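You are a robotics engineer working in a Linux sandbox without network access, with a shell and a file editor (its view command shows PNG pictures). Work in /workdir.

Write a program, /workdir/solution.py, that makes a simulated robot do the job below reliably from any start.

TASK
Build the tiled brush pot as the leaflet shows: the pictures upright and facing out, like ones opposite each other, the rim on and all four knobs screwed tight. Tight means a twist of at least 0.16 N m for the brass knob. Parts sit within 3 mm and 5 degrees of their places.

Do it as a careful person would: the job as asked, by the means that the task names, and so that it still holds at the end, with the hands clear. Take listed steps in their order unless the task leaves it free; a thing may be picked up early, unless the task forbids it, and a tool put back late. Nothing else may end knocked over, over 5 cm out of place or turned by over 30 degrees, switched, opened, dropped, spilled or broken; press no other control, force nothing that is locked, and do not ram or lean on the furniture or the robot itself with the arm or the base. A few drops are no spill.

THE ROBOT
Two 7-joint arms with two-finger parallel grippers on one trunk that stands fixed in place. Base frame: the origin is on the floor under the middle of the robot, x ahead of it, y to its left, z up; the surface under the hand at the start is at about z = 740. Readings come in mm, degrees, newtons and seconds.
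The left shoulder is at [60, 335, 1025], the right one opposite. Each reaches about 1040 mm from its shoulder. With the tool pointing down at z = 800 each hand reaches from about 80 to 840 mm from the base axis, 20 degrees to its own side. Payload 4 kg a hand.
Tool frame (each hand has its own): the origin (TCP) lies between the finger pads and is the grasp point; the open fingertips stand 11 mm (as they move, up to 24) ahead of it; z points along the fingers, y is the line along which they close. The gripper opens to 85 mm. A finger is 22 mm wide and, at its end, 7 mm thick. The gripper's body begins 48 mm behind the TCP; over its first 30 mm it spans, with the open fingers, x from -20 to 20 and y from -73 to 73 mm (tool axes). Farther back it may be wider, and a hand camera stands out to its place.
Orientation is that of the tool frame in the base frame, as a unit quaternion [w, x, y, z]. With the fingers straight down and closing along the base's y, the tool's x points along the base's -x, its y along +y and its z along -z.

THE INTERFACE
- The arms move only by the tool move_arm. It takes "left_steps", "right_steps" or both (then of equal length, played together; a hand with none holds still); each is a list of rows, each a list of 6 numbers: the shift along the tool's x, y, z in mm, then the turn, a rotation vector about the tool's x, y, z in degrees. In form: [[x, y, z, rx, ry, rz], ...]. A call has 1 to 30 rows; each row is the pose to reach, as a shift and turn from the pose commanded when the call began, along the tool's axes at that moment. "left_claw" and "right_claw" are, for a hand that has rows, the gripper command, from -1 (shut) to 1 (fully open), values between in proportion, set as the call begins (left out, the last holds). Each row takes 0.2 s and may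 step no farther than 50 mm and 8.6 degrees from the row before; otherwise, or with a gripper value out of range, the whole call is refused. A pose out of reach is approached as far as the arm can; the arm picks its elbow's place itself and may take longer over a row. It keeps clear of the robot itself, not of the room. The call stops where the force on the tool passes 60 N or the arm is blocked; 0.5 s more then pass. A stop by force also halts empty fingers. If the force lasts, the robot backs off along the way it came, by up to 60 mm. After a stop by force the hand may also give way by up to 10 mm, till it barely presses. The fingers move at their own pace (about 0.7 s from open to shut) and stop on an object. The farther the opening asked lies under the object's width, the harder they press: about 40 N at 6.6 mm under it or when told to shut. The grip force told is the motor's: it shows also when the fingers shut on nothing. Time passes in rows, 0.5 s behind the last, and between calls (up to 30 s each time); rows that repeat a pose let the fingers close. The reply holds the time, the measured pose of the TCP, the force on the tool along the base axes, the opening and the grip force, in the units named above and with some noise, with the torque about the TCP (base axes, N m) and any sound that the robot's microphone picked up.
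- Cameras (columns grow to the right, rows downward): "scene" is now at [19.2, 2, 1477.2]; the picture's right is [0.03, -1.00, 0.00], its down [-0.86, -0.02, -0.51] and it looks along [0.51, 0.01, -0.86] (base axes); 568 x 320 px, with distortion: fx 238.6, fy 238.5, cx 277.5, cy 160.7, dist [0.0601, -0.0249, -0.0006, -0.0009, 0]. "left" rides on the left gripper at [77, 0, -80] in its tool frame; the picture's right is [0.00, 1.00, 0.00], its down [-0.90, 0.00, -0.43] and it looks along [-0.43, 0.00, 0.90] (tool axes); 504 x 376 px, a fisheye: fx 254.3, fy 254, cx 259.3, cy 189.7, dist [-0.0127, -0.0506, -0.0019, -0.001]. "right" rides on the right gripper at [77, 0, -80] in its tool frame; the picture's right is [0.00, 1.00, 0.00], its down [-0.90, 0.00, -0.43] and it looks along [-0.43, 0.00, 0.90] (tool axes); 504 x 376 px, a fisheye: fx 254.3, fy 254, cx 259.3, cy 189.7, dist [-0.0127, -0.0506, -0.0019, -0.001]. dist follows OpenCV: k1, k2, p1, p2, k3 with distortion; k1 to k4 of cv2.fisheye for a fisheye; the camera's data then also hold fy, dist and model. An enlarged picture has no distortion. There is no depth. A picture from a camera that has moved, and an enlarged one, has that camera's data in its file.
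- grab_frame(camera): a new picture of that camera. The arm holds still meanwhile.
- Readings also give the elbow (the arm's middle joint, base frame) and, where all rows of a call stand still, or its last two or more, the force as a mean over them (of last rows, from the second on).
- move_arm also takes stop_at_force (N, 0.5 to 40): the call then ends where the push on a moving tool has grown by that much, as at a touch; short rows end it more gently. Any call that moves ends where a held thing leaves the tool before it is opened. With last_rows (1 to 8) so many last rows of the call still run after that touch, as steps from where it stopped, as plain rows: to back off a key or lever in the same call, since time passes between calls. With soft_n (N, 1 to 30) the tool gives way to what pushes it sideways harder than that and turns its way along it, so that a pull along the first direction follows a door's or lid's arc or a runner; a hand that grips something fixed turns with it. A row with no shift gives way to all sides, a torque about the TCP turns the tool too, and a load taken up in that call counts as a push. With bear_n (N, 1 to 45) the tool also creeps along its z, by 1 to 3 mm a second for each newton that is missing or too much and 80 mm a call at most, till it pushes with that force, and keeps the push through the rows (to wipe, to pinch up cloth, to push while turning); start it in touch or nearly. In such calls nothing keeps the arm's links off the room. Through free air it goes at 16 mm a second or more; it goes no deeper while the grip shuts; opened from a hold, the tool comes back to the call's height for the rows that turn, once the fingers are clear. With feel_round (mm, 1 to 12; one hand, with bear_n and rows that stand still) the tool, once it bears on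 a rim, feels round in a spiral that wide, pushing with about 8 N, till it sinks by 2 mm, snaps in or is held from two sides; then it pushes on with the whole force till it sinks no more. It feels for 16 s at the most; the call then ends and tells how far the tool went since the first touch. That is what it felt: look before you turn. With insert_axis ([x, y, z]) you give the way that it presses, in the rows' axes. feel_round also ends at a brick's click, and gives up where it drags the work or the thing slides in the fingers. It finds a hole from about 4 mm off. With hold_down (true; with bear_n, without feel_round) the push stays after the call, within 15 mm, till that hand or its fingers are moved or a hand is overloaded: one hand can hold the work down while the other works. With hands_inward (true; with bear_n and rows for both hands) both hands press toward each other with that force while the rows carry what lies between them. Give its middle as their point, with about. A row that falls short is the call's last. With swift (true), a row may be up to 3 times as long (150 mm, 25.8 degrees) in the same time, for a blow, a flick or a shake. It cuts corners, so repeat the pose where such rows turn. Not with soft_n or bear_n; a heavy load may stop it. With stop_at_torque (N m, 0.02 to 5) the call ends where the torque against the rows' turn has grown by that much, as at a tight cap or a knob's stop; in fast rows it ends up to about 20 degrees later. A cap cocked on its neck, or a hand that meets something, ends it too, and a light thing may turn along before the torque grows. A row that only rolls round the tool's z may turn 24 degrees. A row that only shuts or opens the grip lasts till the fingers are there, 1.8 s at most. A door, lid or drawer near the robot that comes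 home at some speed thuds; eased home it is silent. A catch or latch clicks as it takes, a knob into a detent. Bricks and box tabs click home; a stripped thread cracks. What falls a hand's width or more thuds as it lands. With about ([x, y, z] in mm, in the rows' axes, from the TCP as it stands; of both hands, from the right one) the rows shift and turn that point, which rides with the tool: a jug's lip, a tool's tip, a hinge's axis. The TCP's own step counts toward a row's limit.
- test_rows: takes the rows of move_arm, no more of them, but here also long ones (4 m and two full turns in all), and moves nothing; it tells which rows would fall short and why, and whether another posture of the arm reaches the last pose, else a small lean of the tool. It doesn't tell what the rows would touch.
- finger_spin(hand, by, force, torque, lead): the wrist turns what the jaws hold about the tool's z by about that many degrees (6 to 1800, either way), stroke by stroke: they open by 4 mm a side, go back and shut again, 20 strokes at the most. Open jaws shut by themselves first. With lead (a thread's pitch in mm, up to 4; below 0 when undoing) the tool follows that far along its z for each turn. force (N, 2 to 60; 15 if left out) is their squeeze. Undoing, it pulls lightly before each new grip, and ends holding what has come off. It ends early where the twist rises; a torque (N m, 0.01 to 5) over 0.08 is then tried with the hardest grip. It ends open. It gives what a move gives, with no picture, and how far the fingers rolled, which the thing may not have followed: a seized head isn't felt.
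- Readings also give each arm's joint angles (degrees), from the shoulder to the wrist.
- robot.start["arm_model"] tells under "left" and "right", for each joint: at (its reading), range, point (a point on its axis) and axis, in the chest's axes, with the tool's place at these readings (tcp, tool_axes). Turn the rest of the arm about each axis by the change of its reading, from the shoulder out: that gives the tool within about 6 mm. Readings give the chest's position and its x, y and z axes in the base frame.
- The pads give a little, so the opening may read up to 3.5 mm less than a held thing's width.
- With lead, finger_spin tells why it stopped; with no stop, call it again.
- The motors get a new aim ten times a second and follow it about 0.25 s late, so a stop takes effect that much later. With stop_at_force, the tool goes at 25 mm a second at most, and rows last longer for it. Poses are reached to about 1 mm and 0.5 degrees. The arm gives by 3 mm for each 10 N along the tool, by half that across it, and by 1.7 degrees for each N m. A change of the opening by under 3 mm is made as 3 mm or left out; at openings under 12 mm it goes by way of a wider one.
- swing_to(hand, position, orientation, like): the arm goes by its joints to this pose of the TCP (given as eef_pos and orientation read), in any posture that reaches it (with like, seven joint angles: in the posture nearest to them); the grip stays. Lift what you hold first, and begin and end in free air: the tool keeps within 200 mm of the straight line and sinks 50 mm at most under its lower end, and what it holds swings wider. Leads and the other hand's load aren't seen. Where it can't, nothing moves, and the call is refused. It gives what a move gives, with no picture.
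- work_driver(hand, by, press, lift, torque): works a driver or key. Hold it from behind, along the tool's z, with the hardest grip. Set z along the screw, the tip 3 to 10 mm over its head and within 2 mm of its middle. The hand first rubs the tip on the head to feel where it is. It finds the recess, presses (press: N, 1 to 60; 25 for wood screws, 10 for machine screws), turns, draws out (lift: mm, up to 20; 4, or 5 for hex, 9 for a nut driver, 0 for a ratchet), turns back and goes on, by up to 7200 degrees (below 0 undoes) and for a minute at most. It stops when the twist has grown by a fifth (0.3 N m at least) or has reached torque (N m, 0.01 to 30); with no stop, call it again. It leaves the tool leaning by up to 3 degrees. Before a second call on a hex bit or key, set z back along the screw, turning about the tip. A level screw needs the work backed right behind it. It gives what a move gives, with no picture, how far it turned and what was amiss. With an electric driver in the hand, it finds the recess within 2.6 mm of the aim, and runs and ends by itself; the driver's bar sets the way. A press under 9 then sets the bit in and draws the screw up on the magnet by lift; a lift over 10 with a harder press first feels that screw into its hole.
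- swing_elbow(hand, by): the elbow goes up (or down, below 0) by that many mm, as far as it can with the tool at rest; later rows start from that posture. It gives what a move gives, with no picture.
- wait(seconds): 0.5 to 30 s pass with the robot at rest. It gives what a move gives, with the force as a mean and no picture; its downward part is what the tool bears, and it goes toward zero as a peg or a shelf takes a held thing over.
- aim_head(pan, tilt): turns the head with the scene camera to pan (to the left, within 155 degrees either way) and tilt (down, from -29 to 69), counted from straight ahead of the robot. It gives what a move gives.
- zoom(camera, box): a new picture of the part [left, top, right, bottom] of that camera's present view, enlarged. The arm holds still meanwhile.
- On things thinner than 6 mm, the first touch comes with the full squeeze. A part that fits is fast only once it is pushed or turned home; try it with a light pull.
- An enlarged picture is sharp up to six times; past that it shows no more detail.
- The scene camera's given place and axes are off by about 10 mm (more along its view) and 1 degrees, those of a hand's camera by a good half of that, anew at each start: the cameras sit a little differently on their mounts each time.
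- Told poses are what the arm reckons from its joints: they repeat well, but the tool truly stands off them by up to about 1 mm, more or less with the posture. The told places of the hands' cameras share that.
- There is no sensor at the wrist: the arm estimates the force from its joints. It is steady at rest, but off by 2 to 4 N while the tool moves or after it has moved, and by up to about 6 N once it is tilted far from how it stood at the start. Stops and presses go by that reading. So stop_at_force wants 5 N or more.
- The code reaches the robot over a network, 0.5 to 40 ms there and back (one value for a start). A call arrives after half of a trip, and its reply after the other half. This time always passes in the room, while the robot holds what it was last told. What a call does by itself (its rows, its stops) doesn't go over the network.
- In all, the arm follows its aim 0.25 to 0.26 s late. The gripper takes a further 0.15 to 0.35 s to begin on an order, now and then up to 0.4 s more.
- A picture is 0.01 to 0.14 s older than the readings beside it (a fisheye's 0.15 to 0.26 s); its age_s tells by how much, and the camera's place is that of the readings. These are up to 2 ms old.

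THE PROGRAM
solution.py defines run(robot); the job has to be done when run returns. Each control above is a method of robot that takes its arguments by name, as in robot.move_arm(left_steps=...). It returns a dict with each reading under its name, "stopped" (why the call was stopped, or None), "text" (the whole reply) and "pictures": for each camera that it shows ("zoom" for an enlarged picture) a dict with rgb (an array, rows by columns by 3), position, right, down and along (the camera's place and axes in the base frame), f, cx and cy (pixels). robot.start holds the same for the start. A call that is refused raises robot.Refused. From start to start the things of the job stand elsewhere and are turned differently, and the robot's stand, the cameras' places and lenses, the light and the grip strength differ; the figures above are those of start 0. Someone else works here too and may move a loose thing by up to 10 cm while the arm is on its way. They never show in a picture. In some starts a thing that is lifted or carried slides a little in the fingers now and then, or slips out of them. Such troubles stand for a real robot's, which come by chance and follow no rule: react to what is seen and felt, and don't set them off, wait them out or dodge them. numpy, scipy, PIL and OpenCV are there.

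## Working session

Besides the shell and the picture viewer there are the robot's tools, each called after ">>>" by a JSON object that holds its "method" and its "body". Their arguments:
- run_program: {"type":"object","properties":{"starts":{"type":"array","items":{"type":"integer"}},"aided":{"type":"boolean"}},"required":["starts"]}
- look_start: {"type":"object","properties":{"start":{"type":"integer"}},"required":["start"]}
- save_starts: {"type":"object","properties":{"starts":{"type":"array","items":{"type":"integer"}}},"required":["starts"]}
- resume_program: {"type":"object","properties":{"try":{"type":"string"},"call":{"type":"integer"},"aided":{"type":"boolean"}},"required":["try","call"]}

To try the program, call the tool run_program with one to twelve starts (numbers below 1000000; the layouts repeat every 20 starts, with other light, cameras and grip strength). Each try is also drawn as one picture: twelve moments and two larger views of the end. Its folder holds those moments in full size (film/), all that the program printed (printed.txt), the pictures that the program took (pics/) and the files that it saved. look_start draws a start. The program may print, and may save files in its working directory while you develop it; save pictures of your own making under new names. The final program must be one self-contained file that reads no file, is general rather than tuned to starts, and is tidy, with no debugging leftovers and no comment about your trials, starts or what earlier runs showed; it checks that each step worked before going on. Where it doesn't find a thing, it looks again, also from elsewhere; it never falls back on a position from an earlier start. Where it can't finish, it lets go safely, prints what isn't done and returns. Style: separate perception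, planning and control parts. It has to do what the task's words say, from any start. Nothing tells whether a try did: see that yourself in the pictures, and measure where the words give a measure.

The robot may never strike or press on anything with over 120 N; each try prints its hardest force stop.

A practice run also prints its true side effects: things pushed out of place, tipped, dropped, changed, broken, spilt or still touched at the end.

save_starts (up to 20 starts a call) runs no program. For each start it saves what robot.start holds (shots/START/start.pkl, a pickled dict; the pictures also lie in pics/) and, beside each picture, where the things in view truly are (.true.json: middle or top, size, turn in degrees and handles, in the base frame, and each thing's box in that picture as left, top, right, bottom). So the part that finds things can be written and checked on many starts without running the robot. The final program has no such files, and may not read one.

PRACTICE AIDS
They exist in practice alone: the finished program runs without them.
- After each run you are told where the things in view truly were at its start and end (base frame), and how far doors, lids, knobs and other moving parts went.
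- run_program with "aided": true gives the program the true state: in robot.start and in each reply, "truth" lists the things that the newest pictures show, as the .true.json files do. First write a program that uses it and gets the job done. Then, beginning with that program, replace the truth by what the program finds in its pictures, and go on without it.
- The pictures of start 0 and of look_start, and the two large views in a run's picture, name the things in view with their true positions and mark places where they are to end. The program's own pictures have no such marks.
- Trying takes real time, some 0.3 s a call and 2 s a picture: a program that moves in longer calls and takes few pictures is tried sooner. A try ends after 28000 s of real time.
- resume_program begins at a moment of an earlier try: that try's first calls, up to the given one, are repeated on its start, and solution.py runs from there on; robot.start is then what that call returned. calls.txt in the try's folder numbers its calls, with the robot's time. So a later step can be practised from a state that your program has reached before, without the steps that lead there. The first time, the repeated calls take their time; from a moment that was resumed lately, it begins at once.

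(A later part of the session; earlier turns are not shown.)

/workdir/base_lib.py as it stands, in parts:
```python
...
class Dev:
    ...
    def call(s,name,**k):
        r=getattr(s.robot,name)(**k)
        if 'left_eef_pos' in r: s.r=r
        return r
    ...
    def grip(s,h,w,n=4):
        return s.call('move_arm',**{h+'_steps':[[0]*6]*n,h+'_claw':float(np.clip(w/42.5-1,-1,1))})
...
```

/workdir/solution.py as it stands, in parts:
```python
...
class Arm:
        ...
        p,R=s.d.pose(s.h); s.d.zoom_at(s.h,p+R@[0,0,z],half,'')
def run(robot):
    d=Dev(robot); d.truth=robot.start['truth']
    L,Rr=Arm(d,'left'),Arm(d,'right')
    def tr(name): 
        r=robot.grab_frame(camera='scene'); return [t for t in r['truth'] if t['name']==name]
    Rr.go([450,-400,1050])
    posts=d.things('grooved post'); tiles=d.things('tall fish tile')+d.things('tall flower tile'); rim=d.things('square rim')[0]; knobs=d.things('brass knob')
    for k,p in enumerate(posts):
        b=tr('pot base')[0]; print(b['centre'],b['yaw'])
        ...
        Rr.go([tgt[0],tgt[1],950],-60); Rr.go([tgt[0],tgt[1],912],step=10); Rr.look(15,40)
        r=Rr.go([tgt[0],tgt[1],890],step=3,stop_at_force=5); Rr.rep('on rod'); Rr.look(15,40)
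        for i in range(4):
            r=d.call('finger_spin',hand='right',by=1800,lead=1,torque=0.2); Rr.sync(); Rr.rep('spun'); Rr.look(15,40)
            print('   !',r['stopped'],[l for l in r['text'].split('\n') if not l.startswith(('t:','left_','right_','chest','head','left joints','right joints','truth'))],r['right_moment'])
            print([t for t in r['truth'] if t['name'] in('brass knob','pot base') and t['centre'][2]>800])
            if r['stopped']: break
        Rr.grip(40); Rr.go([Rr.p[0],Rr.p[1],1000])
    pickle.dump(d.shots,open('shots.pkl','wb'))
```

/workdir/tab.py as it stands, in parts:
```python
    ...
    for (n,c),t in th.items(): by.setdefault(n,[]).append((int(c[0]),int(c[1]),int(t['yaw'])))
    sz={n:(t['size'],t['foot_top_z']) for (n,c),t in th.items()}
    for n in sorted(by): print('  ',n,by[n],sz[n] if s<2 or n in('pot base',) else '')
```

View /workdir/v/a.png

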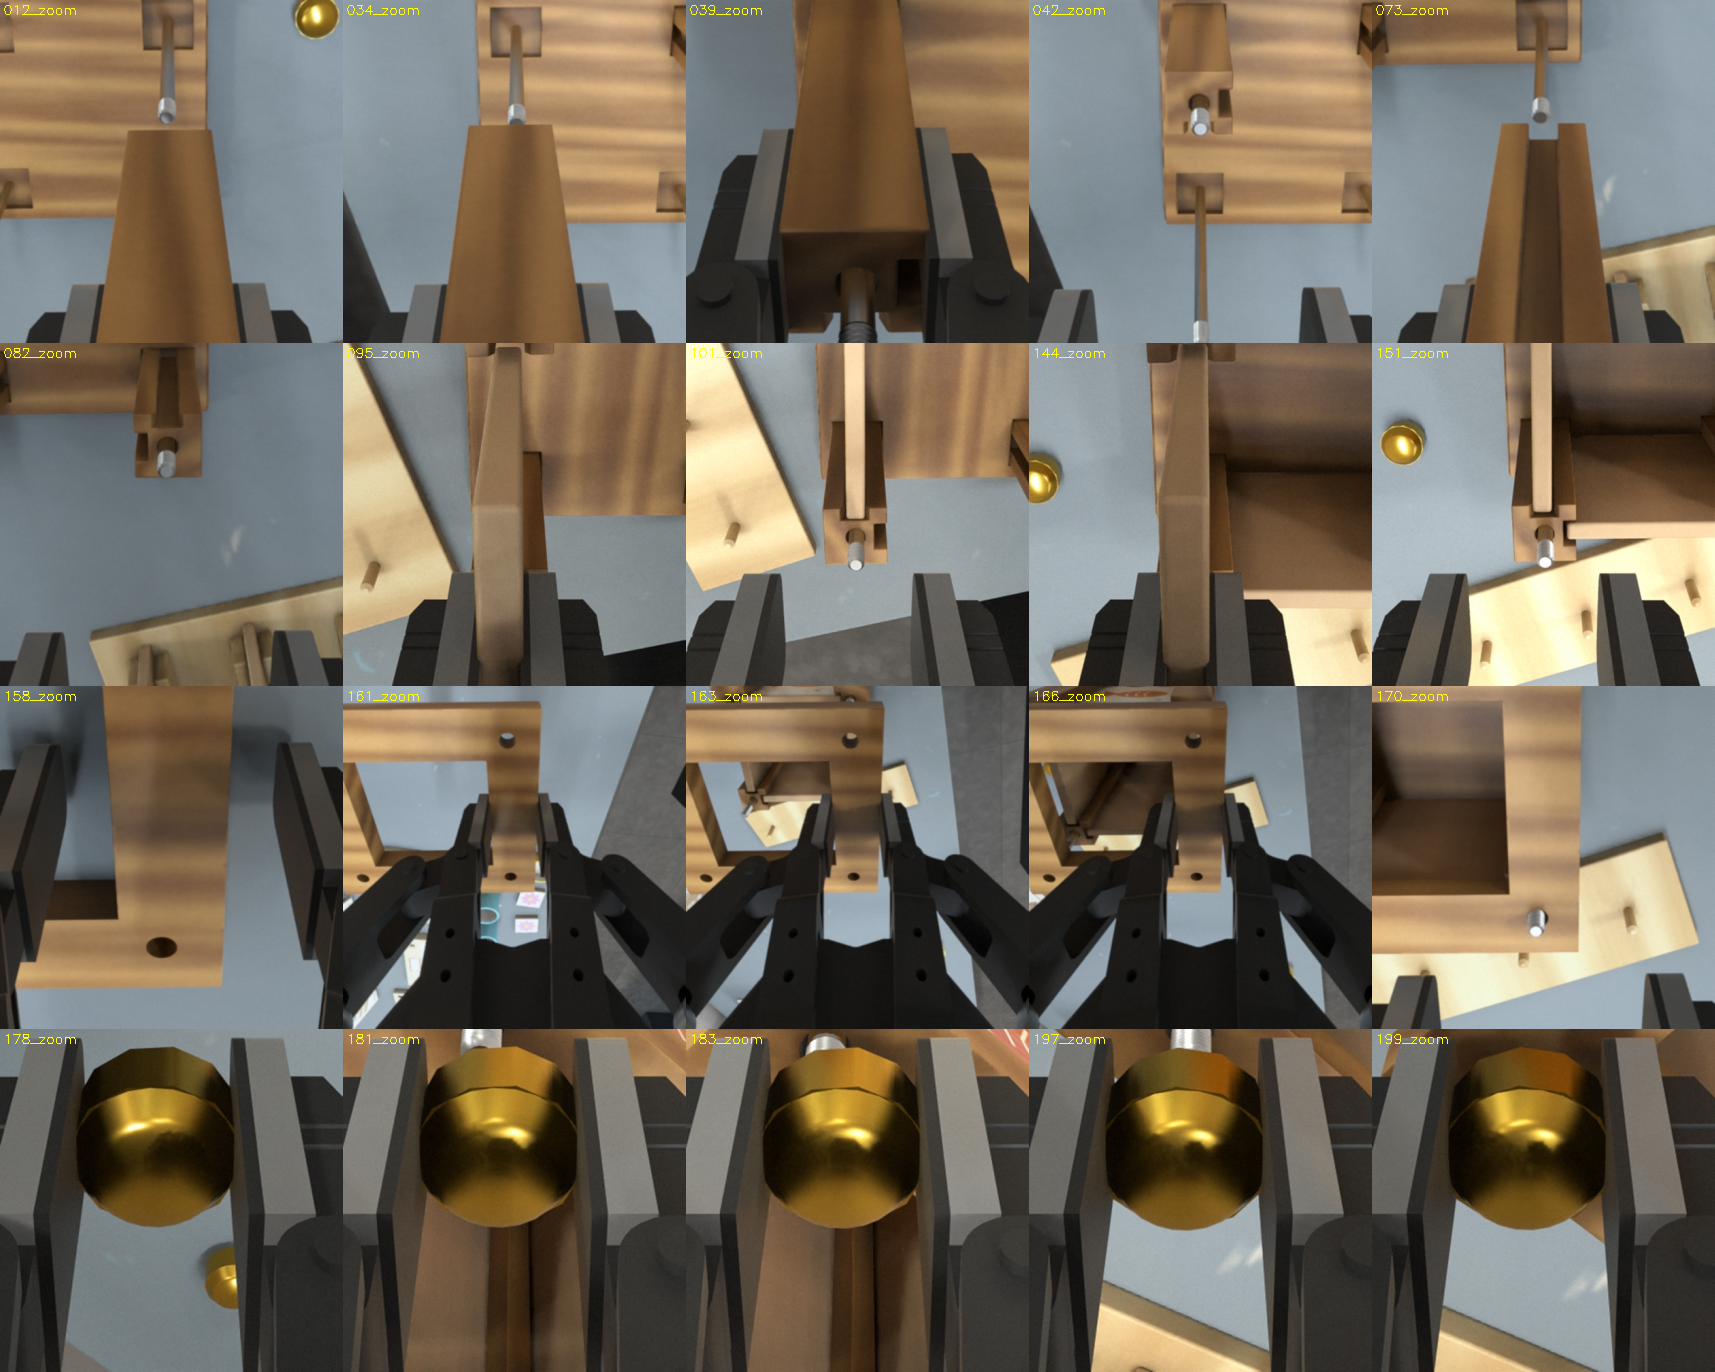

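View /workdir/runs/006_start0/film.png

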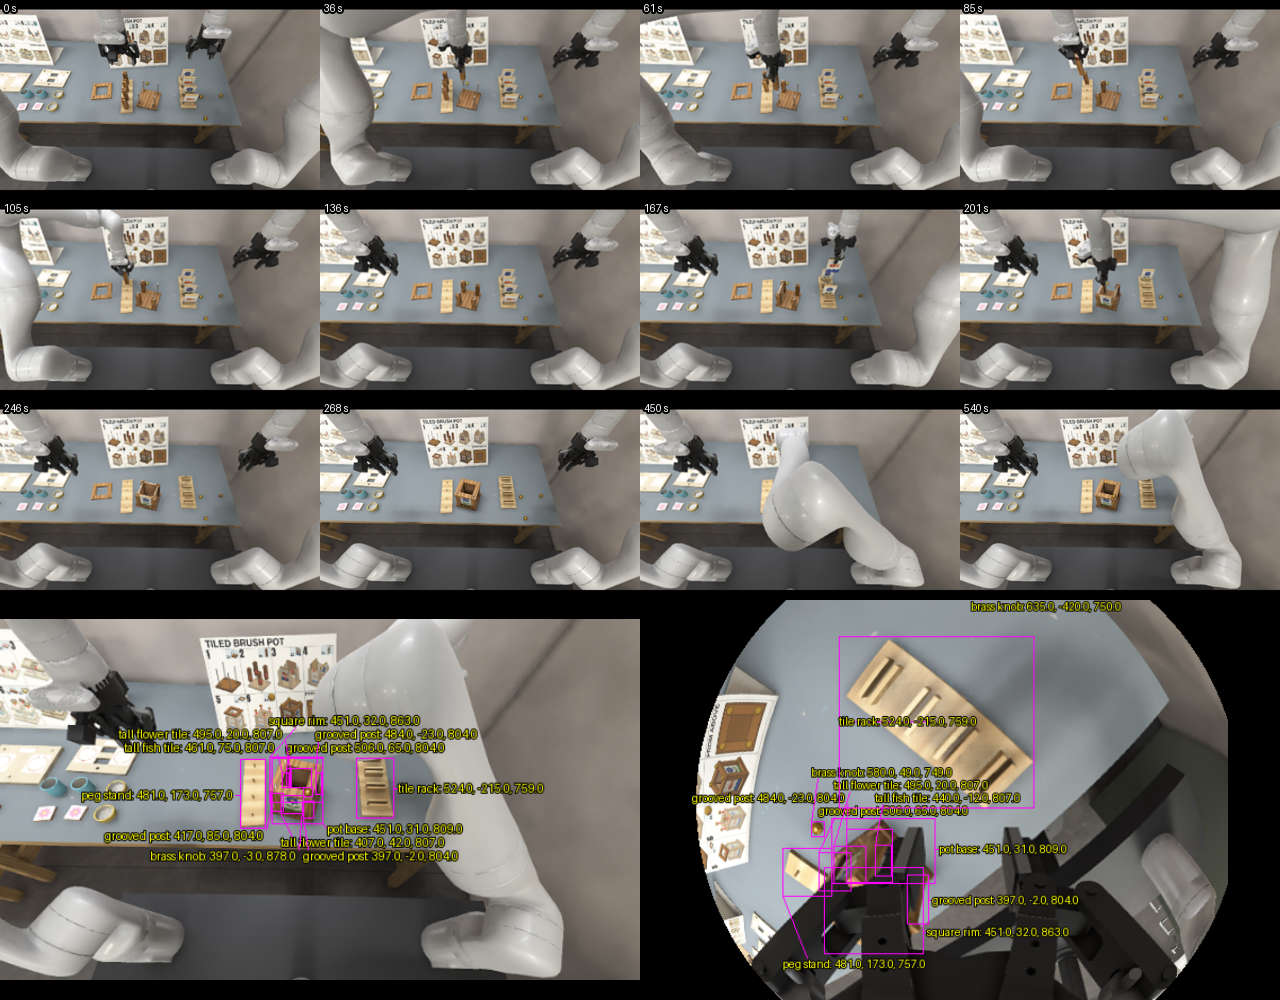

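```bash
cd /workdir; sed -n 168,177p runs/006_start0/calls.txt; python3 - <<'E'
s=open('main.py').read()
open('armdev.py','w').write(s[:s.index('def run(robot)')])
E
cat > main.py <<'E'
def run(robot):
    d=Dev(robot); A=Arm(d,'right'); h='right'
    def st(tag):
        r=d.r; th={t['name']:t for t in r.get('truth',[]) if t['name'] in('brass knob','pot base') and t['centre'][2]>800}
        print(tag,'t',r['t'],r[h+'_eef_pos'],'j7',r[h+'_joint angles'][6],'M',r[h+'_moment'][2],'Fz',r[h+'_force'][2],'w',r[h+'_grip_width'],r[h+'_grip_force'],[(k[:3],t['centre'],t['yaw']) for k,t in th.items()],(r['stopped'] or '')[:70],r.get('heard',''))
    def roll(a,step=24,dz=0,**k):
        n=int(np.ceil(abs(a)/step)); return d.call('move_arm',right_steps=[[0,0,dz*(i+1)/n,0,0,a*(i+1)/n] for i in range(n)],**k)
    robot.grab_frame(camera='scene')
    st('start'); print(d.r[h+'_joint angles'])
    for k in range(9):
        j7=d.r[h+'_joint angles'][6]
        r=roll(j7+120,dz=(j7+120)/360,stop_at_torque=0.1); st('roll')
        if r['stopped']: break
        d.grip(h,30,1); roll(-240); d.grip(h,0,1); st('regrip'); 
    print(d.r[h+'_joint angles'])
    d.grip(h,30,1); roll(d.r[h+'_joint angles'][6]-100); st('open'); d.grip(h,0,1); st('regrip')
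    for k in range(25):
        roll(3); st('inc')
E
cat base_lib.py armdev.py main.py > solution.py
```

```text
168 321.2 s move_arm
169 322.7 s move_arm
170 322.7 s zoom
171 324.6 s move_arm
172 324.6 s zoom
173 390.3 s finger_spin
174 390.3 s zoom
175 449.8 s finger_spin
176 449.8 s zoom
177 502.7 s finger_spin
```

>>> {"method": "resume_program", "body": {"try": "006_start0", "call": 172, "aided": true}}

```text
start 0: the program ran to its end; ended at 356 s after 34 calls; force stops 0; side effects: pot knob2 is still touched; picture: runs/007_start0/film.png
truly, at the start (base frame, mm): pot base middle [454.0, 30.0, 809.0], turned 167.0 degrees; grooved post middle [389.0, 162.0, 804.0], turned -84.0 degrees; tall fish tile middle [431.0, -215.0, 802.0], turned -90.0 degrees; grooved post middle [451.0, 168.0, 804.0], turned 6.0 degrees; tall flower tile middle [493.0, -215.0, 802.0], turned -90.0 degrees; grooved post middle [512.0, 175.0, 804.0], turned -84.0 degrees; tall fish tile middle [555.0, -215.0, 802.0], turned -90.0 degrees; grooved post middle [574.0, 181.0, 804.0], turned -174.0 degrees; tall flower tile middle [617.0, -215.0, 802.0], turned -90.0 degrees; square rim middle [511.0, 336.0, 746.0], turned -172.0 degrees; brass knob middle [580.0, 49.0, 749.0], turned -54.0 degrees; brass knob middle [334.0, -307.0, 749.0], turned -30.0 degrees; brass knob middle [493.0, -431.0, 749.0], turned -72.0 degrees; brass knob middle [482.0, -301.0, 749.0], turned 106.0 degrees; tile rack middle [524.0, -215.0, 759.0], turned -90.0 degrees; peg stand middle [482.0, 172.0, 757.0], turned -84.0 degrees
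truly, at the end (base frame, mm): pot base middle [450.0, 32.0, 809.0], turned 165.0 degrees; grooved post middle [506.0, 64.0, 804.0], turned 166.0 degrees; tall fish tile middle [461.0, 76.0, 807.0], turned 165.0 degrees; grooved post middle [418.0, 87.0, 804.0], turned -105.0 degrees; tall flower tile middle [407.0, 44.0, 807.0], turned -105.0 degrees; grooved post middle [395.0, 0.0, 805.0], turned -14.0 degrees; tall fish tile middle [438.0, -11.0, 807.0], turned -15.0 degrees; grooved post middle [482.0, -23.0, 804.0], turned 75.0 degrees; tall flower tile middle [494.0, 20.0, 807.0], turned 75.0 degrees; square rim middle [450.0, 33.0, 863.0], turned 165.0 degrees; brass knob middle [580.0, 49.0, 749.0], turned -54.0 degrees; brass knob middle [501.0, 106.0, 750.0], turned -94.0 degrees; brass knob middle [395.0, 0.0, 884.0], turned -1.0 degrees; brass knob middle [482.0, -301.0, 749.0], turned 106.0 degrees; peg stand middle [481.0, 173.0, 757.0], turned -84.0 degrees; tile rack middle [524.0, -215.0, 759.0], turned -90.0 degrees
bra', [396.0, -1.0, 884.0], 48.0)]  
inc t 344.2 [397.4, -1.6, 898.8] j7 66.7 M 0.2 Fz 2.3 w 20.7 40.1 [('pot', [450.0, 31.0, 809.0], 166.0), ('bra', [396.0, -1.0, 884.0], 44.0)]  
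inc t 344.9 [397.4, -1.7, 898.8] j7 64.1 M 0.24 Fz 3.5 w 20.7 39.8 [('pot', [450.0, 31.0, 809.0], 166.0), ('bra', [396.0, -1.0, 884.0], 41.0)]  
inc t 345.6 [397.4, -1.8, 898.8] j7 61.1 M 0.13 Fz 0.2 w 20.7 39.9 [('pot', [450.0, 31.0, 809.0], 166.0), ('bra', [396.0, -1.0, 884.0], 39.0)]  
inc t 346.3 [397.3, -1.8, 898.8] j7 58.3 M 0.11 Fz -0.9 w 20.7 39.9 [('pot', [450.0, 31.0, 809.0], 166.0), ('bra', [396.0, -1.0, 884.0], 36.0)]  
inc t 347.0 [397.5, -2.0, 898.9] j7 55.5 M 0.16 Fz 0.1 w 20.7 40.0 [('pot', [450.0, 31.0, 809.0], 166.0), ('bra', [396.0, -1.0, 884.0], 33.0)]  
inc t 347.8 [397.4, -2.0, 898.9] j7 52.9 M 0.25 Fz 0.4 w 20.7 39.7 [('pot', [450.0, 31.0, 809.0], 166.0), ('bra', [396.0, -1.0, 884.0], 30.0)]  
inc t 348.5 [397.4, -2.1, 898.8] j7 50.3 M 0.24 Fz -0.8 w 20.7 40.6 [('pot', [450.0, 31.0, 809.0], 166.0), ('bra', [396.0, -1.0, 884.0], 27.0)]  
inc t 349.2 [397.3, -2.1, 898.8] j7 47.7 M 0.24 Fz -0.5 w 20.7 39.7 [('pot', [450.0, 31.0, 809.0], 166.0), ('bra', [396.0, -1.0, 884.0], 24.0)]  
inc t 349.9 [397.2, -2.1, 898.8] j7 44.2 M 0.11 Fz 1.4 w 20.7 39.7 [('pot', [450.0, 31.0, 809.0], 166.0), ('bra', [396.0, -1.0, 884.0], 21.0)]  
inc t 350.6 [397.2, -2.2, 898.8] j7 41.4 M 0.11 Fz 0.0 w 20.7 39.8 [('pot', [450.0, 31.0, 809.0], 166.0), ('bra', [396.0, -1.0, 884.0], 19.0)]  
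inc t 351.3 [397.2, -2.3, 898.8] j7 39.1 M 0.17 Fz 1.8 w 20.7 39.7 [('pot', [450.0, 31.0, 810.0], 166.0), ('bra', [396.0, -1.0, 884.0], 16.0)]  
inc t 352.0 [397.2, -2.2, 898.8] j7 36.4 M 0.23 Fz 0.6 w 20.7 39.6 [('pot', [450.0, 32.0, 810.0], 166.0), ('bra', [396.0, -1.0, 884.0], 13.0)]  
inc t 352.7 [397.0, -2.1, 898.8] j7 33.7 M 0.18 Fz -0.6 w 20.7 40.2 [('pot', [450.0, 32.0, 810.0], 165.0), ('bra', [396.0, -1.0, 884.0], 11.0)]  
inc t 353.4 [396.8, -1.8, 898.7] j7 31.3 M 0.26 Fz 0.4 w 20.7 39.3 [('pot', [450.0, 32.0, 810.0], 165.0), ('bra', [395.0, 0.0, 884.0], 8.0)]  
inc t 354.2 [396.6, -1.8, 898.7] j7 28.3 M 0.22 Fz -1.3 w 20.4 40.1 [('pot', [450.0, 32.0, 809.0], 165.0), ('bra', [395.0, 0.0, 884.0], 5.0)]  
inc t 354.9 [396.4, -1.6, 898.7] j7 25.4 M 0.34 Fz 0.4 w 20.4 39.9 [('pot', [450.0, 32.0, 810.0], 165.0), ('bra', [395.0, 0.0, 884.0], 2.0)]  
inc t 355.6 [396.2, -1.8, 898.7] j7 22.7 M 0.32 Fz -0.1 w 20.4 39.9 [('pot', [450.0, 32.0, 809.0], 165.0), ('bra', [395.0, 0.0, 884.0], -1.0)]
```

```bash
cd /workdir; cat runs/007*/printed.txt | cut -c1-260 | head -40
```

```text
start t 324.6 [398.0, -1.3, 899.1] j7 58.8 M 0.23 Fz 0.6 w 20.4 40.6 [('pot', [452.0, 31.0, 809.0], 167.0), ('bra', [398.0, -2.0, 884.0], -85.0)]  
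[24.3, 34.3, -30.8, 93.4, 19.8, 57.8, 58.8]
roll t 327.5 [396.5, -1.3, 898.6] j7 -57.9 M 0.25 Fz -0.3 w 20.4 39.2 [('pot', [451.0, 32.0, 809.0], 165.0), ('bra', [396.0, 0.0, 884.0], 97.0)]  
regrip t 333.4 [397.8, -0.4, 898.4] j7 84.0 M 0.06 Fz 0.3 w 21.5 39.7 [('pot', [451.0, 32.0, 809.0], 165.0), ('bra', [396.0, -1.0, 884.0], 96.0)]  
roll t 334.6 [397.5, -0.9, 898.3] j7 66.6 M 0.25 Fz -0.7 w 21.5 39.8 [('pot', [451.0, 32.0, 809.0], 165.0), ('bra', [396.0, -1.0, 884.0], 71.0)] stopped in row 2 (right hand): the torque grew by the amount asked; th 
[5.4, 54.2, -75.5, 92.9, 53.8, 76.5, 66.6]
open t 336.7 [398.0, -1.1, 898.6] j7 92.0 M 0.08 Fz -0.3 w 30.3 0.1 [('pot', [451.0, 32.0, 809.0], 165.0), ('bra', [396.0, -1.0, 884.0], 71.0)]  
regrip t 337.8 [397.5, -0.8, 899.0] j7 91.9 M 0.12 Fz -0.2 w 20.7 39.2 [('pot', [450.0, 31.0, 809.0], 166.0), ('bra', [396.0, -1.0, 884.0], 71.0)]  
inc t 338.5 [397.5, -0.9, 899.0] j7 88.9 M 0.1 Fz 2.0 w 20.7 39.6 [('pot', [450.0, 31.0, 809.0], 166.0), ('bra', [396.0, -1.0, 884.0], 68.0)]  
inc t 339.2 [397.5, -1.0, 899.0] j7 86.2 M 0.08 Fz 3.2 w 20.7 40.1 [('pot', [450.0, 31.0, 809.0], 166.0), ('bra', [396.0, -1.0, 884.0], 65.0)]  
inc t 339.9 [397.5, -1.1, 899.0] j7 83.5 M 0.25 Fz 2.2 w 20.7 39.7 [('pot', [450.0, 31.0, 809.0], 166.0), ('bra', [396.0, -1.0, 884.0], 62.0)]  
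inc t 340.6 [397.5, -1.2, 898.9] j7 80.8 M 0.1 Fz 2.7 w 20.7 39.7 [('pot', [450.0, 31.0, 809.0], 166.0), ('bra', [396.0, -1.0, 884.0], 59.0)]  
inc t 341.3 [397.5, -1.3, 898.9] j7 78.1 M 0.14 Fz 2.1 w 20.7 40.1 [('pot', [450.0, 31.0, 809.0], 166.0), ('bra', [396.0, -1.0, 884.0], 57.0)]  
inc t 342.1 [397.5, -1.3, 898.8] j7 75.2 M 0.04 Fz 2.9 w 20.7 39.9 [('pot', [450.0, 31.0, 809.0], 166.0), ('bra', [396.0, -1.0, 884.0], 54.0)]  
inc t 342.8 [397.5, -1.4, 898.8] j7 72.2 M 0.03 Fz 3.1 w 20.7 39.3 [('pot', [450.0, 31.0, 809.0], 166.0), ('bra', [396.0, -1.0, 884.0], 50.0)]  
inc t 343.5 [397.4, -1.5, 898.8] j7 69.6 M 0.1 Fz 3.4 w 20.7 39.7 [('pot', [450.0, 31.0, 809.0], 166.0), ('bra', [396.0, -1.0, 884.0], 48.0)]  
inc t 344.2 [397.4, -1.6, 898.8] j7 66.7 M 0.2 Fz 2.3 w 20.7 40.1 [('pot', [450.0, 31.0, 809.0], 166.0), ('bra', [396.0, -1.0, 884.0], 44.0)]  
inc t 344.9 [397.4, -1.7, 898.8] j7 64.1 M 0.24 Fz 3.5 w 20.7 39.8 [('pot', [450.0, 31.0, 809.0], 166.0), ('bra', [396.0, -1.0, 884.0], 41.0)]  
inc t 345.6 [397.4, -1.8, 898.8] j7 61.1 M 0.13 Fz 0.2 w 20.7 39.9 [('pot', [450.0, 31.0, 809.0], 166.0), ('bra', [396.0, -1.0, 884.0], 39.0)]  
inc t 346.3 [397.3, -1.8, 898.8] j7 58.3 M 0.11 Fz -0.9 w 20.7 39.9 [('pot', [450.0, 31.0, 809.0], 166.0), ('bra', [396.0, -1.0, 884.0], 36.0)]  
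inc t 347.0 [397.5, -2.0, 898.9] j7 55.5 M 0.16 Fz 0.1 w 20.7 40.0 [('pot', [450.0, 31.0, 809.0], 166.0), ('bra', [396.0, -1.0, 884.0], 33.0)]  
inc t 347.8 [397.4, -2.0, 898.9] j7 52.9 M 0.25 Fz 0.4 w 20.7 39.7 [('pot', [450.0, 31.0, 809.0], 166.0), ('bra', [396.0, -1.0, 884.0], 30.0)]  
inc t 348.5 [397.4, -2.1, 898.8] j7 50.3 M 0.24 Fz -0.8 w 20.7 40.6 [('pot', [450.0, 31.0, 809.0], 166.0), ('bra', [396.0, -1.0, 884.0], 27.0)]  
inc t 349.2 [397.3, -2.1, 898.8] j7 47.7 M 0.24 Fz -0.5 w 20.7 39.7 [('pot', [450.0, 31.0, 809.0], 166.0), ('bra', [396.0, -1.0, 884.0], 24.0)]  
inc t 349.9 [397.2, -2.1, 898.8] j7 44.2 M 0.11 Fz 1.4 w 20.7 39.7 [('pot', [450.0, 31.0, 809.0], 166.0), ('bra', [396.0, -1.0, 884.0], 21.0)]  
inc t 350.6 [397.2, -2.2, 898.8] j7 41.4 M 0.11 Fz 0.0 w 20.7 39.8 [('pot', [450.0, 31.0, 809.0], 166.0), ('bra', [396.0, -1.0, 884.0], 19.0)]  
inc t 351.3 [397.2, -2.3, 898.8] j7 39.1 M 0.17 Fz 1.8 w 20.7 39.7 [('pot', [450.0, 31.0, 810.0], 166.0), ('bra', [396.0, -1.0, 884.0], 16.0)]  
inc t 352.0 [397.2, -2.2, 898.8] j7 36.4 M 0.23 Fz 0.6 w 20.7 39.6 [('pot', [450.0, 32.0, 810.0], 166.0), ('bra', [396.0, -1.0, 884.0], 13.0)]  
inc t 352.7 [397.0, -2.1, 898.8] j7 33.7 M 0.18 Fz -0.6 w 20.7 40.2 [('pot', [450.0, 32.0, 810.0], 165.0), ('bra', [396.0, -1.0, 884.0], 11.0)]  
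inc t 353.4 [396.8, -1.8, 898.7] j7 31.3 M 0.26 Fz 0.4 w 20.7 39.3 [('pot', [450.0, 32.0, 810.0], 165.0), ('bra', [395.0, 0.0, 884.0], 8.0)]  
inc t 354.2 [396.6, -1.8, 898.7] j7 28.3 M 0.22 Fz -1.3 w 20.4 40.1 [('pot', [450.0, 32.0, 809.0], 165.0), ('bra', [395.0, 0.0, 884.0], 5.0)]  
inc t 354.9 [396.4, -1.6, 898.7] j7 25.4 M 0.34 Fz 0.4 w 20.4 39.9 [('pot', [450.0, 32.0, 810.0], 165.0), ('bra', [395.0, 0.0, 884.0], 2.0)]  
inc t 355.6 [396.2, -1.8, 898.7] j7 22.7 M 0.32 Fz -0.1 w 20.4 39.9 [('pot', [450.0, 32.0, 809.0], 165.0), ('bra', [395.0, 0.0, 884.0], -1.0)]  
```

```bash
cd /workdir; cat > main.py <<'E'
def run(robot):
    d=Dev(robot); A=Arm(d,'right'); h='right'
    def st(tag):
        r=d.r; th={t['name']:t for t in r.get('truth',[]) if t['name'] in('brass knob','pot base') and t['centre'][2]>800}
        print(tag,'t',r['t'],r[h+'_eef_pos'],'j',r[h+'_joint angles'][2::4],'M',r[h+'_moment'][2],[(k[:3],t['centre'],t['yaw']) for k,t in th.items()],[l[:70] for l in r['text'].split('\n') if not l.startswith(('t:','left','right','chest','head ','truth'))])
    robot.grab_frame(camera='scene')
    st('start')
    for k in range(4):
        r=d.call('finger_spin',hand=h,by=1800,lead=1,torque=0.06); st('spin')
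        if r['stopped']: break
    for tq in [0.1,0.16,0.2,0.2,0.25,0.3,0.3,0.4,0.5,0.7]:
        r=d.call('finger_spin',hand=h,by=45,lead=1,torque=tq); st('tq %.2f'%tq)
E
cat base_lib.py armdev.py main.py > solution.py
```

```text
(no output)
```

>>> {"method": "resume_program", "body": {"try": "006_start0", "call": 172, "aided": true}}

```text
start 0: the program ran to its end; ended at 639 s after 14 calls; force stops 0; side effects: none; picture: runs/008_start0/film.png
truly, at the start (base frame, mm): pot base middle [454.0, 30.0, 809.0], turned 167.0 degrees; grooved post middle [389.0, 162.0, 804.0], turned -84.0 degrees; tall fish tile middle [431.0, -215.0, 802.0], turned -90.0 degrees; grooved post middle [451.0, 168.0, 804.0], turned 6.0 degrees; tall flower tile middle [493.0, -215.0, 802.0], turned -90.0 degrees; grooved post middle [512.0, 175.0, 804.0], turned -84.0 degrees; tall fish tile middle [555.0, -215.0, 802.0], turned -90.0 degrees; grooved post middle [574.0, 181.0, 804.0], turned -174.0 degrees; tall flower tile middle [617.0, -215.0, 802.0], turned -90.0 degrees; square rim middle [511.0, 336.0, 746.0], turned -172.0 degrees; brass knob middle [580.0, 49.0, 749.0], turned -54.0 degrees; brass knob middle [334.0, -307.0, 749.0], turned -30.0 degrees; brass knob middle [493.0, -431.0, 749.0], turned -72.0 degrees; brass knob middle [482.0, -301.0, 749.0], turned 106.0 degrees; tile rack middle [524.0, -215.0, 759.0], turned -90.0 degrees; peg stand middle [482.0, 172.0, 757.0], turned -84.0 degrees
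truly, at the end (base frame, mm): pot base middle [420.0, -63.0, 809.0], turned 64.0 degrees; grooved post middle [441.0, -124.0, 804.0], turned 65.0 degrees; tall fish tile middle [461.0, -83.0, 807.0], turned 64.0 degrees; grooved post middle [481.0, -43.0, 804.0], turned 154.0 degrees; tall flower tile middle [441.0, -23.0, 807.0], turned 154.0 degrees; grooved post middle [400.0, -3.0, 804.0], turned -116.0 degrees; tall fish tile middle [381.0, -43.0, 807.0], turned -117.0 degrees; grooved post middle [360.0, -83.0, 804.0], turned -27.0 degrees; tall flower tile middle [400.0, -104.0, 807.0], turned -27.0 degrees; square rim middle [421.0, -63.0, 863.0], turned 64.0 degrees; brass knob middle [580.0, 49.0, 749.0], turned -54.0 degrees; brass knob middle [501.0, 106.0, 750.0], turned -94.0 degrees; brass knob middle [400.0, -3.0, 878.0], turned 149.0 degrees; brass knob middle [482.0, -301.0, 749.0], turned 106.0 degrees; peg stand middle [481.0, 173.0, 757.0], turned -84.0 degrees; tile rack middle [524.0, -215.0, 759.0], turned -90.0 degrees
 [397.7, -3.8, 893.5] j [28.4, -73.1] M 0.25 [('pot', [451.0, 31.0, 809.0], 167.0), ('bra', [397.0, -4.0, 878.0], -68.0)] ['fingers rolled: 586.0', 'strokes: 6', 'stopped: the twist at the wrist rose to the torque asked for']
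tq 0.10 t 537.2 [397.6, -3.9, 893.7] j [30.8, -82.0] M 0.29 [('pot', [451.0, 31.0, 809.0], 167.0), ('bra', [397.0, -4.0, 878.0], -79.0)] ['fingers rolled: 2.0', 'strokes: 2', 'stopped: the twist at the wrist rose to the torque asked for']
tq 0.16 t 548.5 [397.4, -3.8, 893.8] j [32.4, -88.5] M 0.31 [('pot', [451.0, 31.0, 809.0], 167.0), ('bra', [397.0, -4.0, 878.0], -86.0)] ['fingers rolled: 2.0', 'strokes: 2', 'stopped: the twist at the wrist rose to the torque asked for']
tq 0.20 t 559.9 [397.3, -3.8, 894.0] j [33.1, -91.6] M 0.25 [('pot', [451.0, 31.0, 809.0], 167.0), ('bra', [397.0, -4.0, 878.0], -89.0)] ['fingers rolled: 1.0', 'strokes: 2', 'stopped: the twist at the wrist rose to the torque asked for']
tq 0.20 t 571.5 [397.3, -3.7, 893.9] j [33.3, -93.1] M 0.15 [('pot', [451.0, 31.0, 809.0], 167.0), ('bra', [397.0, -4.0, 878.0], -91.0)] ['fingers rolled: 1.0', 'strokes: 2', 'stopped: the twist at the wrist rose to the torque asked for']
tq 0.25 t 583.0 [396.9, -3.5, 893.5] j [34.5, -98.3] M 0.18 [('pot', [451.0, 31.0, 809.0], 167.0), ('bra', [397.0, -4.0, 878.0], -96.0)] ['fingers rolled: 1.0', 'strokes: 2', 'stopped: the twist at the wrist rose to the torque asked for']
tq 0.30 t 594.5 [397.0, -3.5, 893.6] j [35.0, -100.6] M 0.13 [('pot', [451.0, 31.0, 809.0], 167.0), ('bra', [397.0, -4.0, 878.0], -99.0)] ['fingers rolled: 1.0', 'strokes: 2', 'stopped: the twist at the wrist rose to the torque asked for']
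tq 0.30 t 606.3 [397.0, -3.7, 893.5] j [36.0, -105.0] M 0.24 [('pot', [451.0, 31.0, 809.0], 167.0), ('bra', [397.0, -4.0, 878.0], -104.0)] ['fingers rolled: 1.0', 'strokes: 2', 'stopped: the twist at the wrist rose to the torque asked for']
tq 0.40 t 619.4 [397.4, -3.0, 893.3] j [41.2, -123.2] M 0.08 [('pot', [459.0, 15.0, 809.0], 150.0), ('bra', [398.0, -1.0, 878.0], -123.0)] ['fingers rolled: 11.0', 'strokes: 2', 'stopped: the twist at the wrist rose to the torque asked for']
tq 0.50 t 626.3 [397.9, -3.0, 893.3] j [48.6, -163.8] M 0.24 [('pot', [456.0, -31.0, 809.0], 108.0), ('bra', [399.0, -2.0, 878.0], -166.0)] ['fingers rolled: 45.0', 'strokes: 1']
tq 0.70 t 638.7 [398.3, -4.1, 893.6] j [46.3, -165.0] M 0.31 [('pot', [420.0, -63.0, 809.0], 64.0), ('bra', [400.0, -3.0, 878.0], 149.0)] ['fingers rolled: 45.0', 'strokes: 1']
```

```bash
cd /workdir; cat runs/008*/printed.txt | cut -c1-330 | head -5
```

```text
start t 324.6 [397.9, -1.3, 899.3] j [-30.8, 58.8] M 0.23 [('pot', [452.0, 31.0, 809.0], 167.0), ('bra', [398.0, -2.0, 884.0], -85.0)] ['5.79 times; it has an f, cx and cy of its own']
spin t 385.1 [397.5, -2.0, 897.1] j [67.7, -175.7] M 0.1 [('pot', [452.0, 31.0, 809.0], 167.0), ('bra', [398.0, -2.0, 882.0], 165.0)] ['fingers rolled: 830.0', 'strokes: 5']
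spin t 457.1 [397.3, -2.2, 895.6] j [67.5, -175.5] M 0.26 [('pot', [451.0, 31.0, 809.0], 167.0), ('bra', [397.0, -2.0, 880.0], 167.0)] ['fingers rolled: 720.0', 'strokes: 5']
spin t 524.8 [397.7, -3.8, 893.5] j [28.4, -73.1] M 0.25 [('pot', [451.0, 31.0, 809.0], 167.0), ('bra', [397.0, -4.0, 878.0], -68.0)] ['fingers rolled: 586.0', 'strokes: 6', 'stopped: the twist at the wrist rose to the torque asked for']
tq 0.10 t 537.2 [397.6, -3.9, 893.7] j [30.8, -82.0] M 0.29 [('pot', [451.0, 31.0, 809.0], 167.0), ('bra', [397.0, -4.0, 878.0], -79.0)] ['fingers rolled: 2.0', 'strokes: 2', 'stopped: the twist at the wrist rose to the torque asked for']
```

```bash
mkdir -p /workdir/src; cd /workdir; cat > src/geometry.py <<'E'
import itertools
import re
from dataclasses import dataclass, field

import cv2
import numpy as np
from scipy import ndimage
from scipy.spatial.transform import Rotation

# ======================================================================================
# Geometry: poses are 4 x 4 matrices in the base frame, in millimetres and degrees
# ======================================================================================

TABLE_Z = 740.0
UP = np.array([0.0, 0.0, 1.0])
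POINT_DOWN = np.diag([-1.0, 1.0, -1.0])


def pose(position=(0.0, 0.0, 0.0), rotation=None):
    result = np.eye(4)
    result[:3, 3] = position
    if rotation is not None:
        result[:3, :3] = rotation
    return result


def turn(vector):
    return Rotation.from_rotvec(np.asarray(vector, float), degrees=True).as_matrix()


def turn_vector(rotation):
    return Rotation.from_matrix(rotation[:3, :3]).as_rotvec(degrees=True)


def upright(x, y, z, yaw=0.0):
    return pose((x, y, z), turn([0, 0, yaw]))


def tool_pose(position, yaw, lean=0.0):
    """A tool that points down; a positive lean swings its tip towards its camera's side."""
    return pose(position, turn([0, 0, yaw]) @ POINT_DOWN @ turn([0, lean, 0]))


def inverse(T):
    return pose(-T[:3, :3].T @ T[:3, 3], T[:3, :3].T)


def transform(T, points):
    return np.asarray(points, float) @ T[:3, :3].T + T[:3, 3]


def shifted(T, offset):
    return pose(T[:3, 3] + offset, T[:3, :3])


def raised(T, height):
    return shifted(T, UP * height)


def at_height(T, z):
    return raised(T, z - T[2, 3])


def wrap(angle, period=360.0):
    return (angle + period / 2) % period - period / 2


def bearing(vector):
    return float(np.degrees(np.arctan2(vector[1], vector[0])))


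def yaw_of(rotation):
    """The part of a rotation that is about the vertical."""
    return bearing((rotation[0, 0] + rotation[1, 1], rotation[1, 0] - rotation[0, 1]))


def tool_yaw(T):
    return yaw_of(T[:3, :3] @ POINT_DOWN)


def tilt_of(T):
    return float(np.degrees(np.arccos(np.clip(T[2, 2], -1, 1))))


def flat_distance(a, b):
    return float(np.linalg.norm(a[:2, 3] - b[:2, 3]))


def unit(vectors):
    return vectors / (np.linalg.norm(vectors, axis=-1, keepdims=True) + 1e-12)
E
cat > src/arm0.py <<'E'
SHOULDER = {'left': np.array([60.0, 335.0, 1025.0]), 'right': np.array([60.0, -335.0, 1025.0])}
SIDE = {'left': 1.0, 'right': -1.0}
WRIST_BACK = 309.5
def azimuth(hand,T): return bearing(transform(T,[0,0,-WRIST_BACK])-SHOULDER[hand])
def winding(hand,T): return (SIDE[hand]*(tool_yaw(T)-azimuth(hand,T))+10)%360-10
def stretch(hand,T): return np.linalg.norm(transform(T,[0,0,-WRIST_BACK])-SHOULDER[hand])
class Link:
    def __init__(s,robot): s.robot=robot; s.state=robot.start; s.shots=[]; s.truth=[]
    def call(s,name,**k):
        r=getattr(s.robot,name)(**k)
        if 'left_eef_pos' in r: s.state=r
        if 'truth' in r: s.truth=r['truth']
        extra=[l[:150] for l in r['text'].split('\n') if not l.startswith(('t:','left_','right_','chest','head ','left joints','right joints','truth')) and 'times; it has' not in l and 'changed by as much' not in l]
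        if extra: print('   !',name,s.state['t'],extra)
        return r
class Arm:
    def __init__(s,link,hand): s.link=link; s.hand=hand
    def read(s,k): return s.link.state[s.hand+'_'+k]
    @property
    def pose(s):
        w,x,y,z=s.read('orientation'); return pose(s.read('eef_pos'),Rotation.from_quat([x,y,z,w]).as_matrix())
    def wound_yaw(s):
        e=azimuth(s.hand,s.pose)+SIDE[s.hand]*(180-s.read('joint angles')[6]); return e+wrap(tool_yaw(s.pose)-e)
    def move(s,goal,step=45,settle=1,rewind=False,width=None,**k):
        y0=s.wound_yaw()
        y1=azimuth(s.hand,goal)+SIDE[s.hand]*winding(s.hand,goal) if rewind else y0+wrap(tool_yaw(goal)-y0)
        if width is not None: k[s.hand+'_claw']=float(np.clip(width/42.5-1,-1,1))
        while True:
            T=s.pose; y0=s.wound_yaw()
            t0,t1=[turn_vector(turn([0,0,-y])@X[:3,:3]@POINT_DOWN) for y,X in((y0,T),(y1,goal))]
            n=int(max(1,np.ceil(np.linalg.norm(goal[:3,3]-T[:3,3])/step),np.ceil(np.hypot(y1-y0,np.linalg.norm(t1-t0))/8)))
            f=list(np.r_[(np.arange(n)+.5)/n,1]) if n>2 else list((np.arange(n)+1)/n)
            last=len(f)<=21
            f=f+[1]*settle if last else f[:20]
            rows=[]
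            for a in f:
                X=inverse(T)@pose(T[:3,3]+a*(goal[:3,3]-T[:3,3]),turn([0,0,y0+a*(y1-y0)])@turn(t0+a*(t1-t0))@POINT_DOWN)
                rows.append([float(v) for v in np.r_[X[:3,3],turn_vector(X)]])
            r=s.link.call('move_arm',**{s.hand+'_steps':rows},**k)
            if last or r['stopped'] or 'out of reach' in r['text']: return r
    def grip(s,w): return s.link.call('move_arm',**{s.hand+'_steps':[[0]*6],s.hand+'_claw':float(np.clip(w/42.5-1,-1,1))})
    def snap(s,box,tag):
        r=s.link.call('zoom',camera=s.hand,box=[int(v) for v in box]); pic=dict(r['pictures']['zoom'])
        pic['png']=cv2.imencode('.png',pic.pop('rgb'))[1]
        s.link.shots.append(dict(tag=tag,hand=s.hand,tool=s.pose,pic=pic,width=s.read('grip_width'),truth=r.get('truth'),j=s.read('joint angles'),t=s.link.state['t']))
    def snap_at(s,pts,tag,margin=8):
        v=transform(inverse(s.pose@pose([77,0,-80],turn([0,0,90])@turn([25.4,0,0]).T)),pts) if 0 else (transform(inverse(s.pose),pts)-[77,0,-80])@np.array([[0,1,0],[-.9034,0,-.4289],[-.4289,0,.9034]]).T
        rr=np.hypot(v[:,0],v[:,1]); th=np.arctan2(rr,v[:,2])
        u=np.array([259.3,189.7])+(254*th*(1-0.0127*th**2-0.05*th**4)/rr)[:,None]*v[:,:2]
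        lo,hi=u.min(0)-margin,u.max(0)+margin; c=(lo+hi)/2; h=max(40,(hi-lo).max()/2)
        s.snap([max(0,c[0]-h),max(0,c[1]-h),min(504,c[0]+h),min(376,c[1]+h)],tag)
E
cat > main.py <<'E'
import pickle
def corners(T,lo,hi): return transform(T,list(itertools.product(*zip(lo,hi))))
def run(robot):
    K=Link(robot); L,R=Arm(K,'left'),Arm(K,'right')
    def park(A): A.move(tool_pose([330,SIDE[A.hand]*520,1080],SIDE[A.hand]*70),rewind=True)
    known={}
    def tr(name,near=None):
        ts=[t for t in K.call('grab_frame',camera='scene')['truth']+robot.start['truth'] if t['name']==name]
        t=ts[0] if near is None else min(ts,key=lambda t:np.hypot(*(np.array(t['centre'][:2])-near)))
        return upright(*t['centre'][:2],t['foot_top_z'][0],t['yaw'])
    def best(A,opts): return min(opts,key=lambda T:max(0,stretch(A.hand,T)-700)*10+abs(winding(A.hand,T)-60)*.1)
    def rep(A,tag): print(tag,A.link.state['t'],A.read('eef_pos'),[round(j) for j in A.read('joint angles')],A.read('grip_width'),round(winding(A.hand,A.pose)))
    for A,B in((L,R),(R,L)):
        park(B); sg=SIDE[A.hand]
        for x,y in[(450,380),(620,330),(600,60),(440,60)]:
            p=np.array([x,sg*y,1090.]); A.move(tool_pose(p,bearing(p-SHOULDER[A.hand])+sg*20),settle=2,rewind=True)
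            A.snap([110,0,410,270],'survey')
        b=tr('pot base'); c=b[:3,3]; az=bearing(c-SHOULDER[A.hand])
        for u,lean,off in[(20,0,-40),(100,0,0),(180,20,0),(260,0,-30),(330,-10,0)]:
            for back in range(0,200,10):
                T=tool_pose(c+UP*215,az+sg*u,lean); T=shifted(T,T[:3,:3]@[25+off,0,0]-back*turn([0,0,az])[:,0]); T=at_height(T,945)
                if stretch(A.hand,T)<712: break
            A.move(T,settle=2,rewind=True); rep(A,'cal'); A.snap_at(np.r_[corners(b,[-65,-65,0],[65,65,17]),corners(b,[-48,-48,0],[48,48,139])],'cal')
        A.move(at_height(A.pose,1000) if stretch(A.hand,at_height(A.pose,1000))<720 else A.pose)
        park(A)
    def cycle(A,name,idx,gz,lo,hi,yaws,off,width,carry):
        P=tr(name,np.array([t for t in robot.start['truth'] if t['name']==name][idx]['centre'][:2]))
        G=best(A,[at_height(shifted(tool_pose(P[:3,3],yaw_of(P)+y),turn([0,0,yaw_of(P)+y])@off),990) for y in yaws])
        if stretch(A.hand,G)>722: print('skip',name); return
        A.move(G,rewind=True,settle=2,width=width); A.snap_at(corners(P,lo,hi),name+' far',30)
        A.move(at_height(G,max(gz+75,900)),settle=2); A.snap_at(corners(P,lo,hi),name+' near')
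        P2=tr(name,P[:2,3])
        if flat_distance(P,P2)>2: print('MOVED',name,P[:3,3],P2[:3,3]); A.move(G); return
        G=at_height(G,gz); A.move(raised(G,30)); A.move(G,stop_at_force=10); A.grip(0); rep(A,'gripped '+name)
        H=inverse(A.pose)@P; A.snap_at(corners(A.pose@H,lo,hi),name+' gripped')
        A.move(raised(G,35),step=15); A.move(at_height(G,carry),settle=2); A.snap_at(corners(A.pose@H,lo,hi),name+' held')
        b=tr('pot base'); az=bearing(b[:3,3]-SHOULDER[A.hand]); T=at_height(G,carry); T[:2,3]=b[:2,3]-50*turn([0,0,az])[:2,0]
        if stretch(A.hand,T)<722:
            A.move(T,settle=2); A.snap_at(corners(A.pose@H,lo,hi),name+' hover'); A.snap_at(np.r_[corners(b,[-65,-65,0],[65,65,17]),corners(b,[-48,-48,0],[48,48,139])],'base under '+name)
        A.move(at_height(G,carry),settle=2); A.snap_at(corners(A.pose@H,lo,hi),name+' back'); rep(A,'back')
        for sh in K.shots[-5:]:
            ts=[t for t in sh['truth'] if t['name']==name]
            if ts and 'far' not in sh['tag'] and 'near' not in sh['tag']:
                t=min(ts,key=lambda t:np.linalg.norm(t['centre']-sh['tool'][:3,3])); print('    ',sh['tag'],transform(inverse(sh['tool']),t['centre']).round(1),t['tilt'])
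        A.move(raised(G,40)); A.move(raised(G,38)); A.move(raised(G,.5),stop_at_force=8); A.grip(width); A.move(at_height(G,990))
    cycle(L,'grooved post',0,848,[-12,-12,0],[12,12,105],[0,180],[0,0,0],45,1000)
    cycle(L,'grooved post',1,848,[-12,-12,0],[12,12,105],[90,270],[0,0,0],45,1000)
    cycle(L,'square rim',0,765,[-60,-60,0],[60,60,12],[0,90,180,270],[0,47.5,0],48,930)
    park(L)
    P=tr('tile rack'); T=tool_pose(transform(P,[0,-60,230]),yaw_of(P)+90); R.move(T,rewind=True,settle=2); R.snap_at(corners(P,[-48,-125,0],[48,125,111]),'rack')
    cycle(R,'tall fish tile',0,846,[-38,-4,0],[38,4,99],[0,180],[0,0,0],30,990)
    cycle(R,'tall flower tile',0,846,[-38,-4,0],[38,4,99],[0,180],[0,0,0],30,990)
    ks=[t for t in robot.start['truth'] if t['name']=='brass knob']; rk=tr('tile rack')
    i=int(np.argmax([abs(transform(inverse(rk),t['centre'])[0])*(t['centre'][1]<rk[1,3])*(t['centre'][0]<690) for t in ks]))
    if ks[i]['centre'][1]<rk[1,3]-130: cycle(R,'brass knob',i,765,[-11,-11,0],[11,11,19],[yaw_of(rk)-ks[i]['yaw']+180],[0,0,0],40,930)
    pickle.dump(K.shots,open('shots.pkl','wb'))
E
cat src/geometry.py src/arm0.py main.py > solution.py; python3 -c "import solution"
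```

```text
(no output)
```

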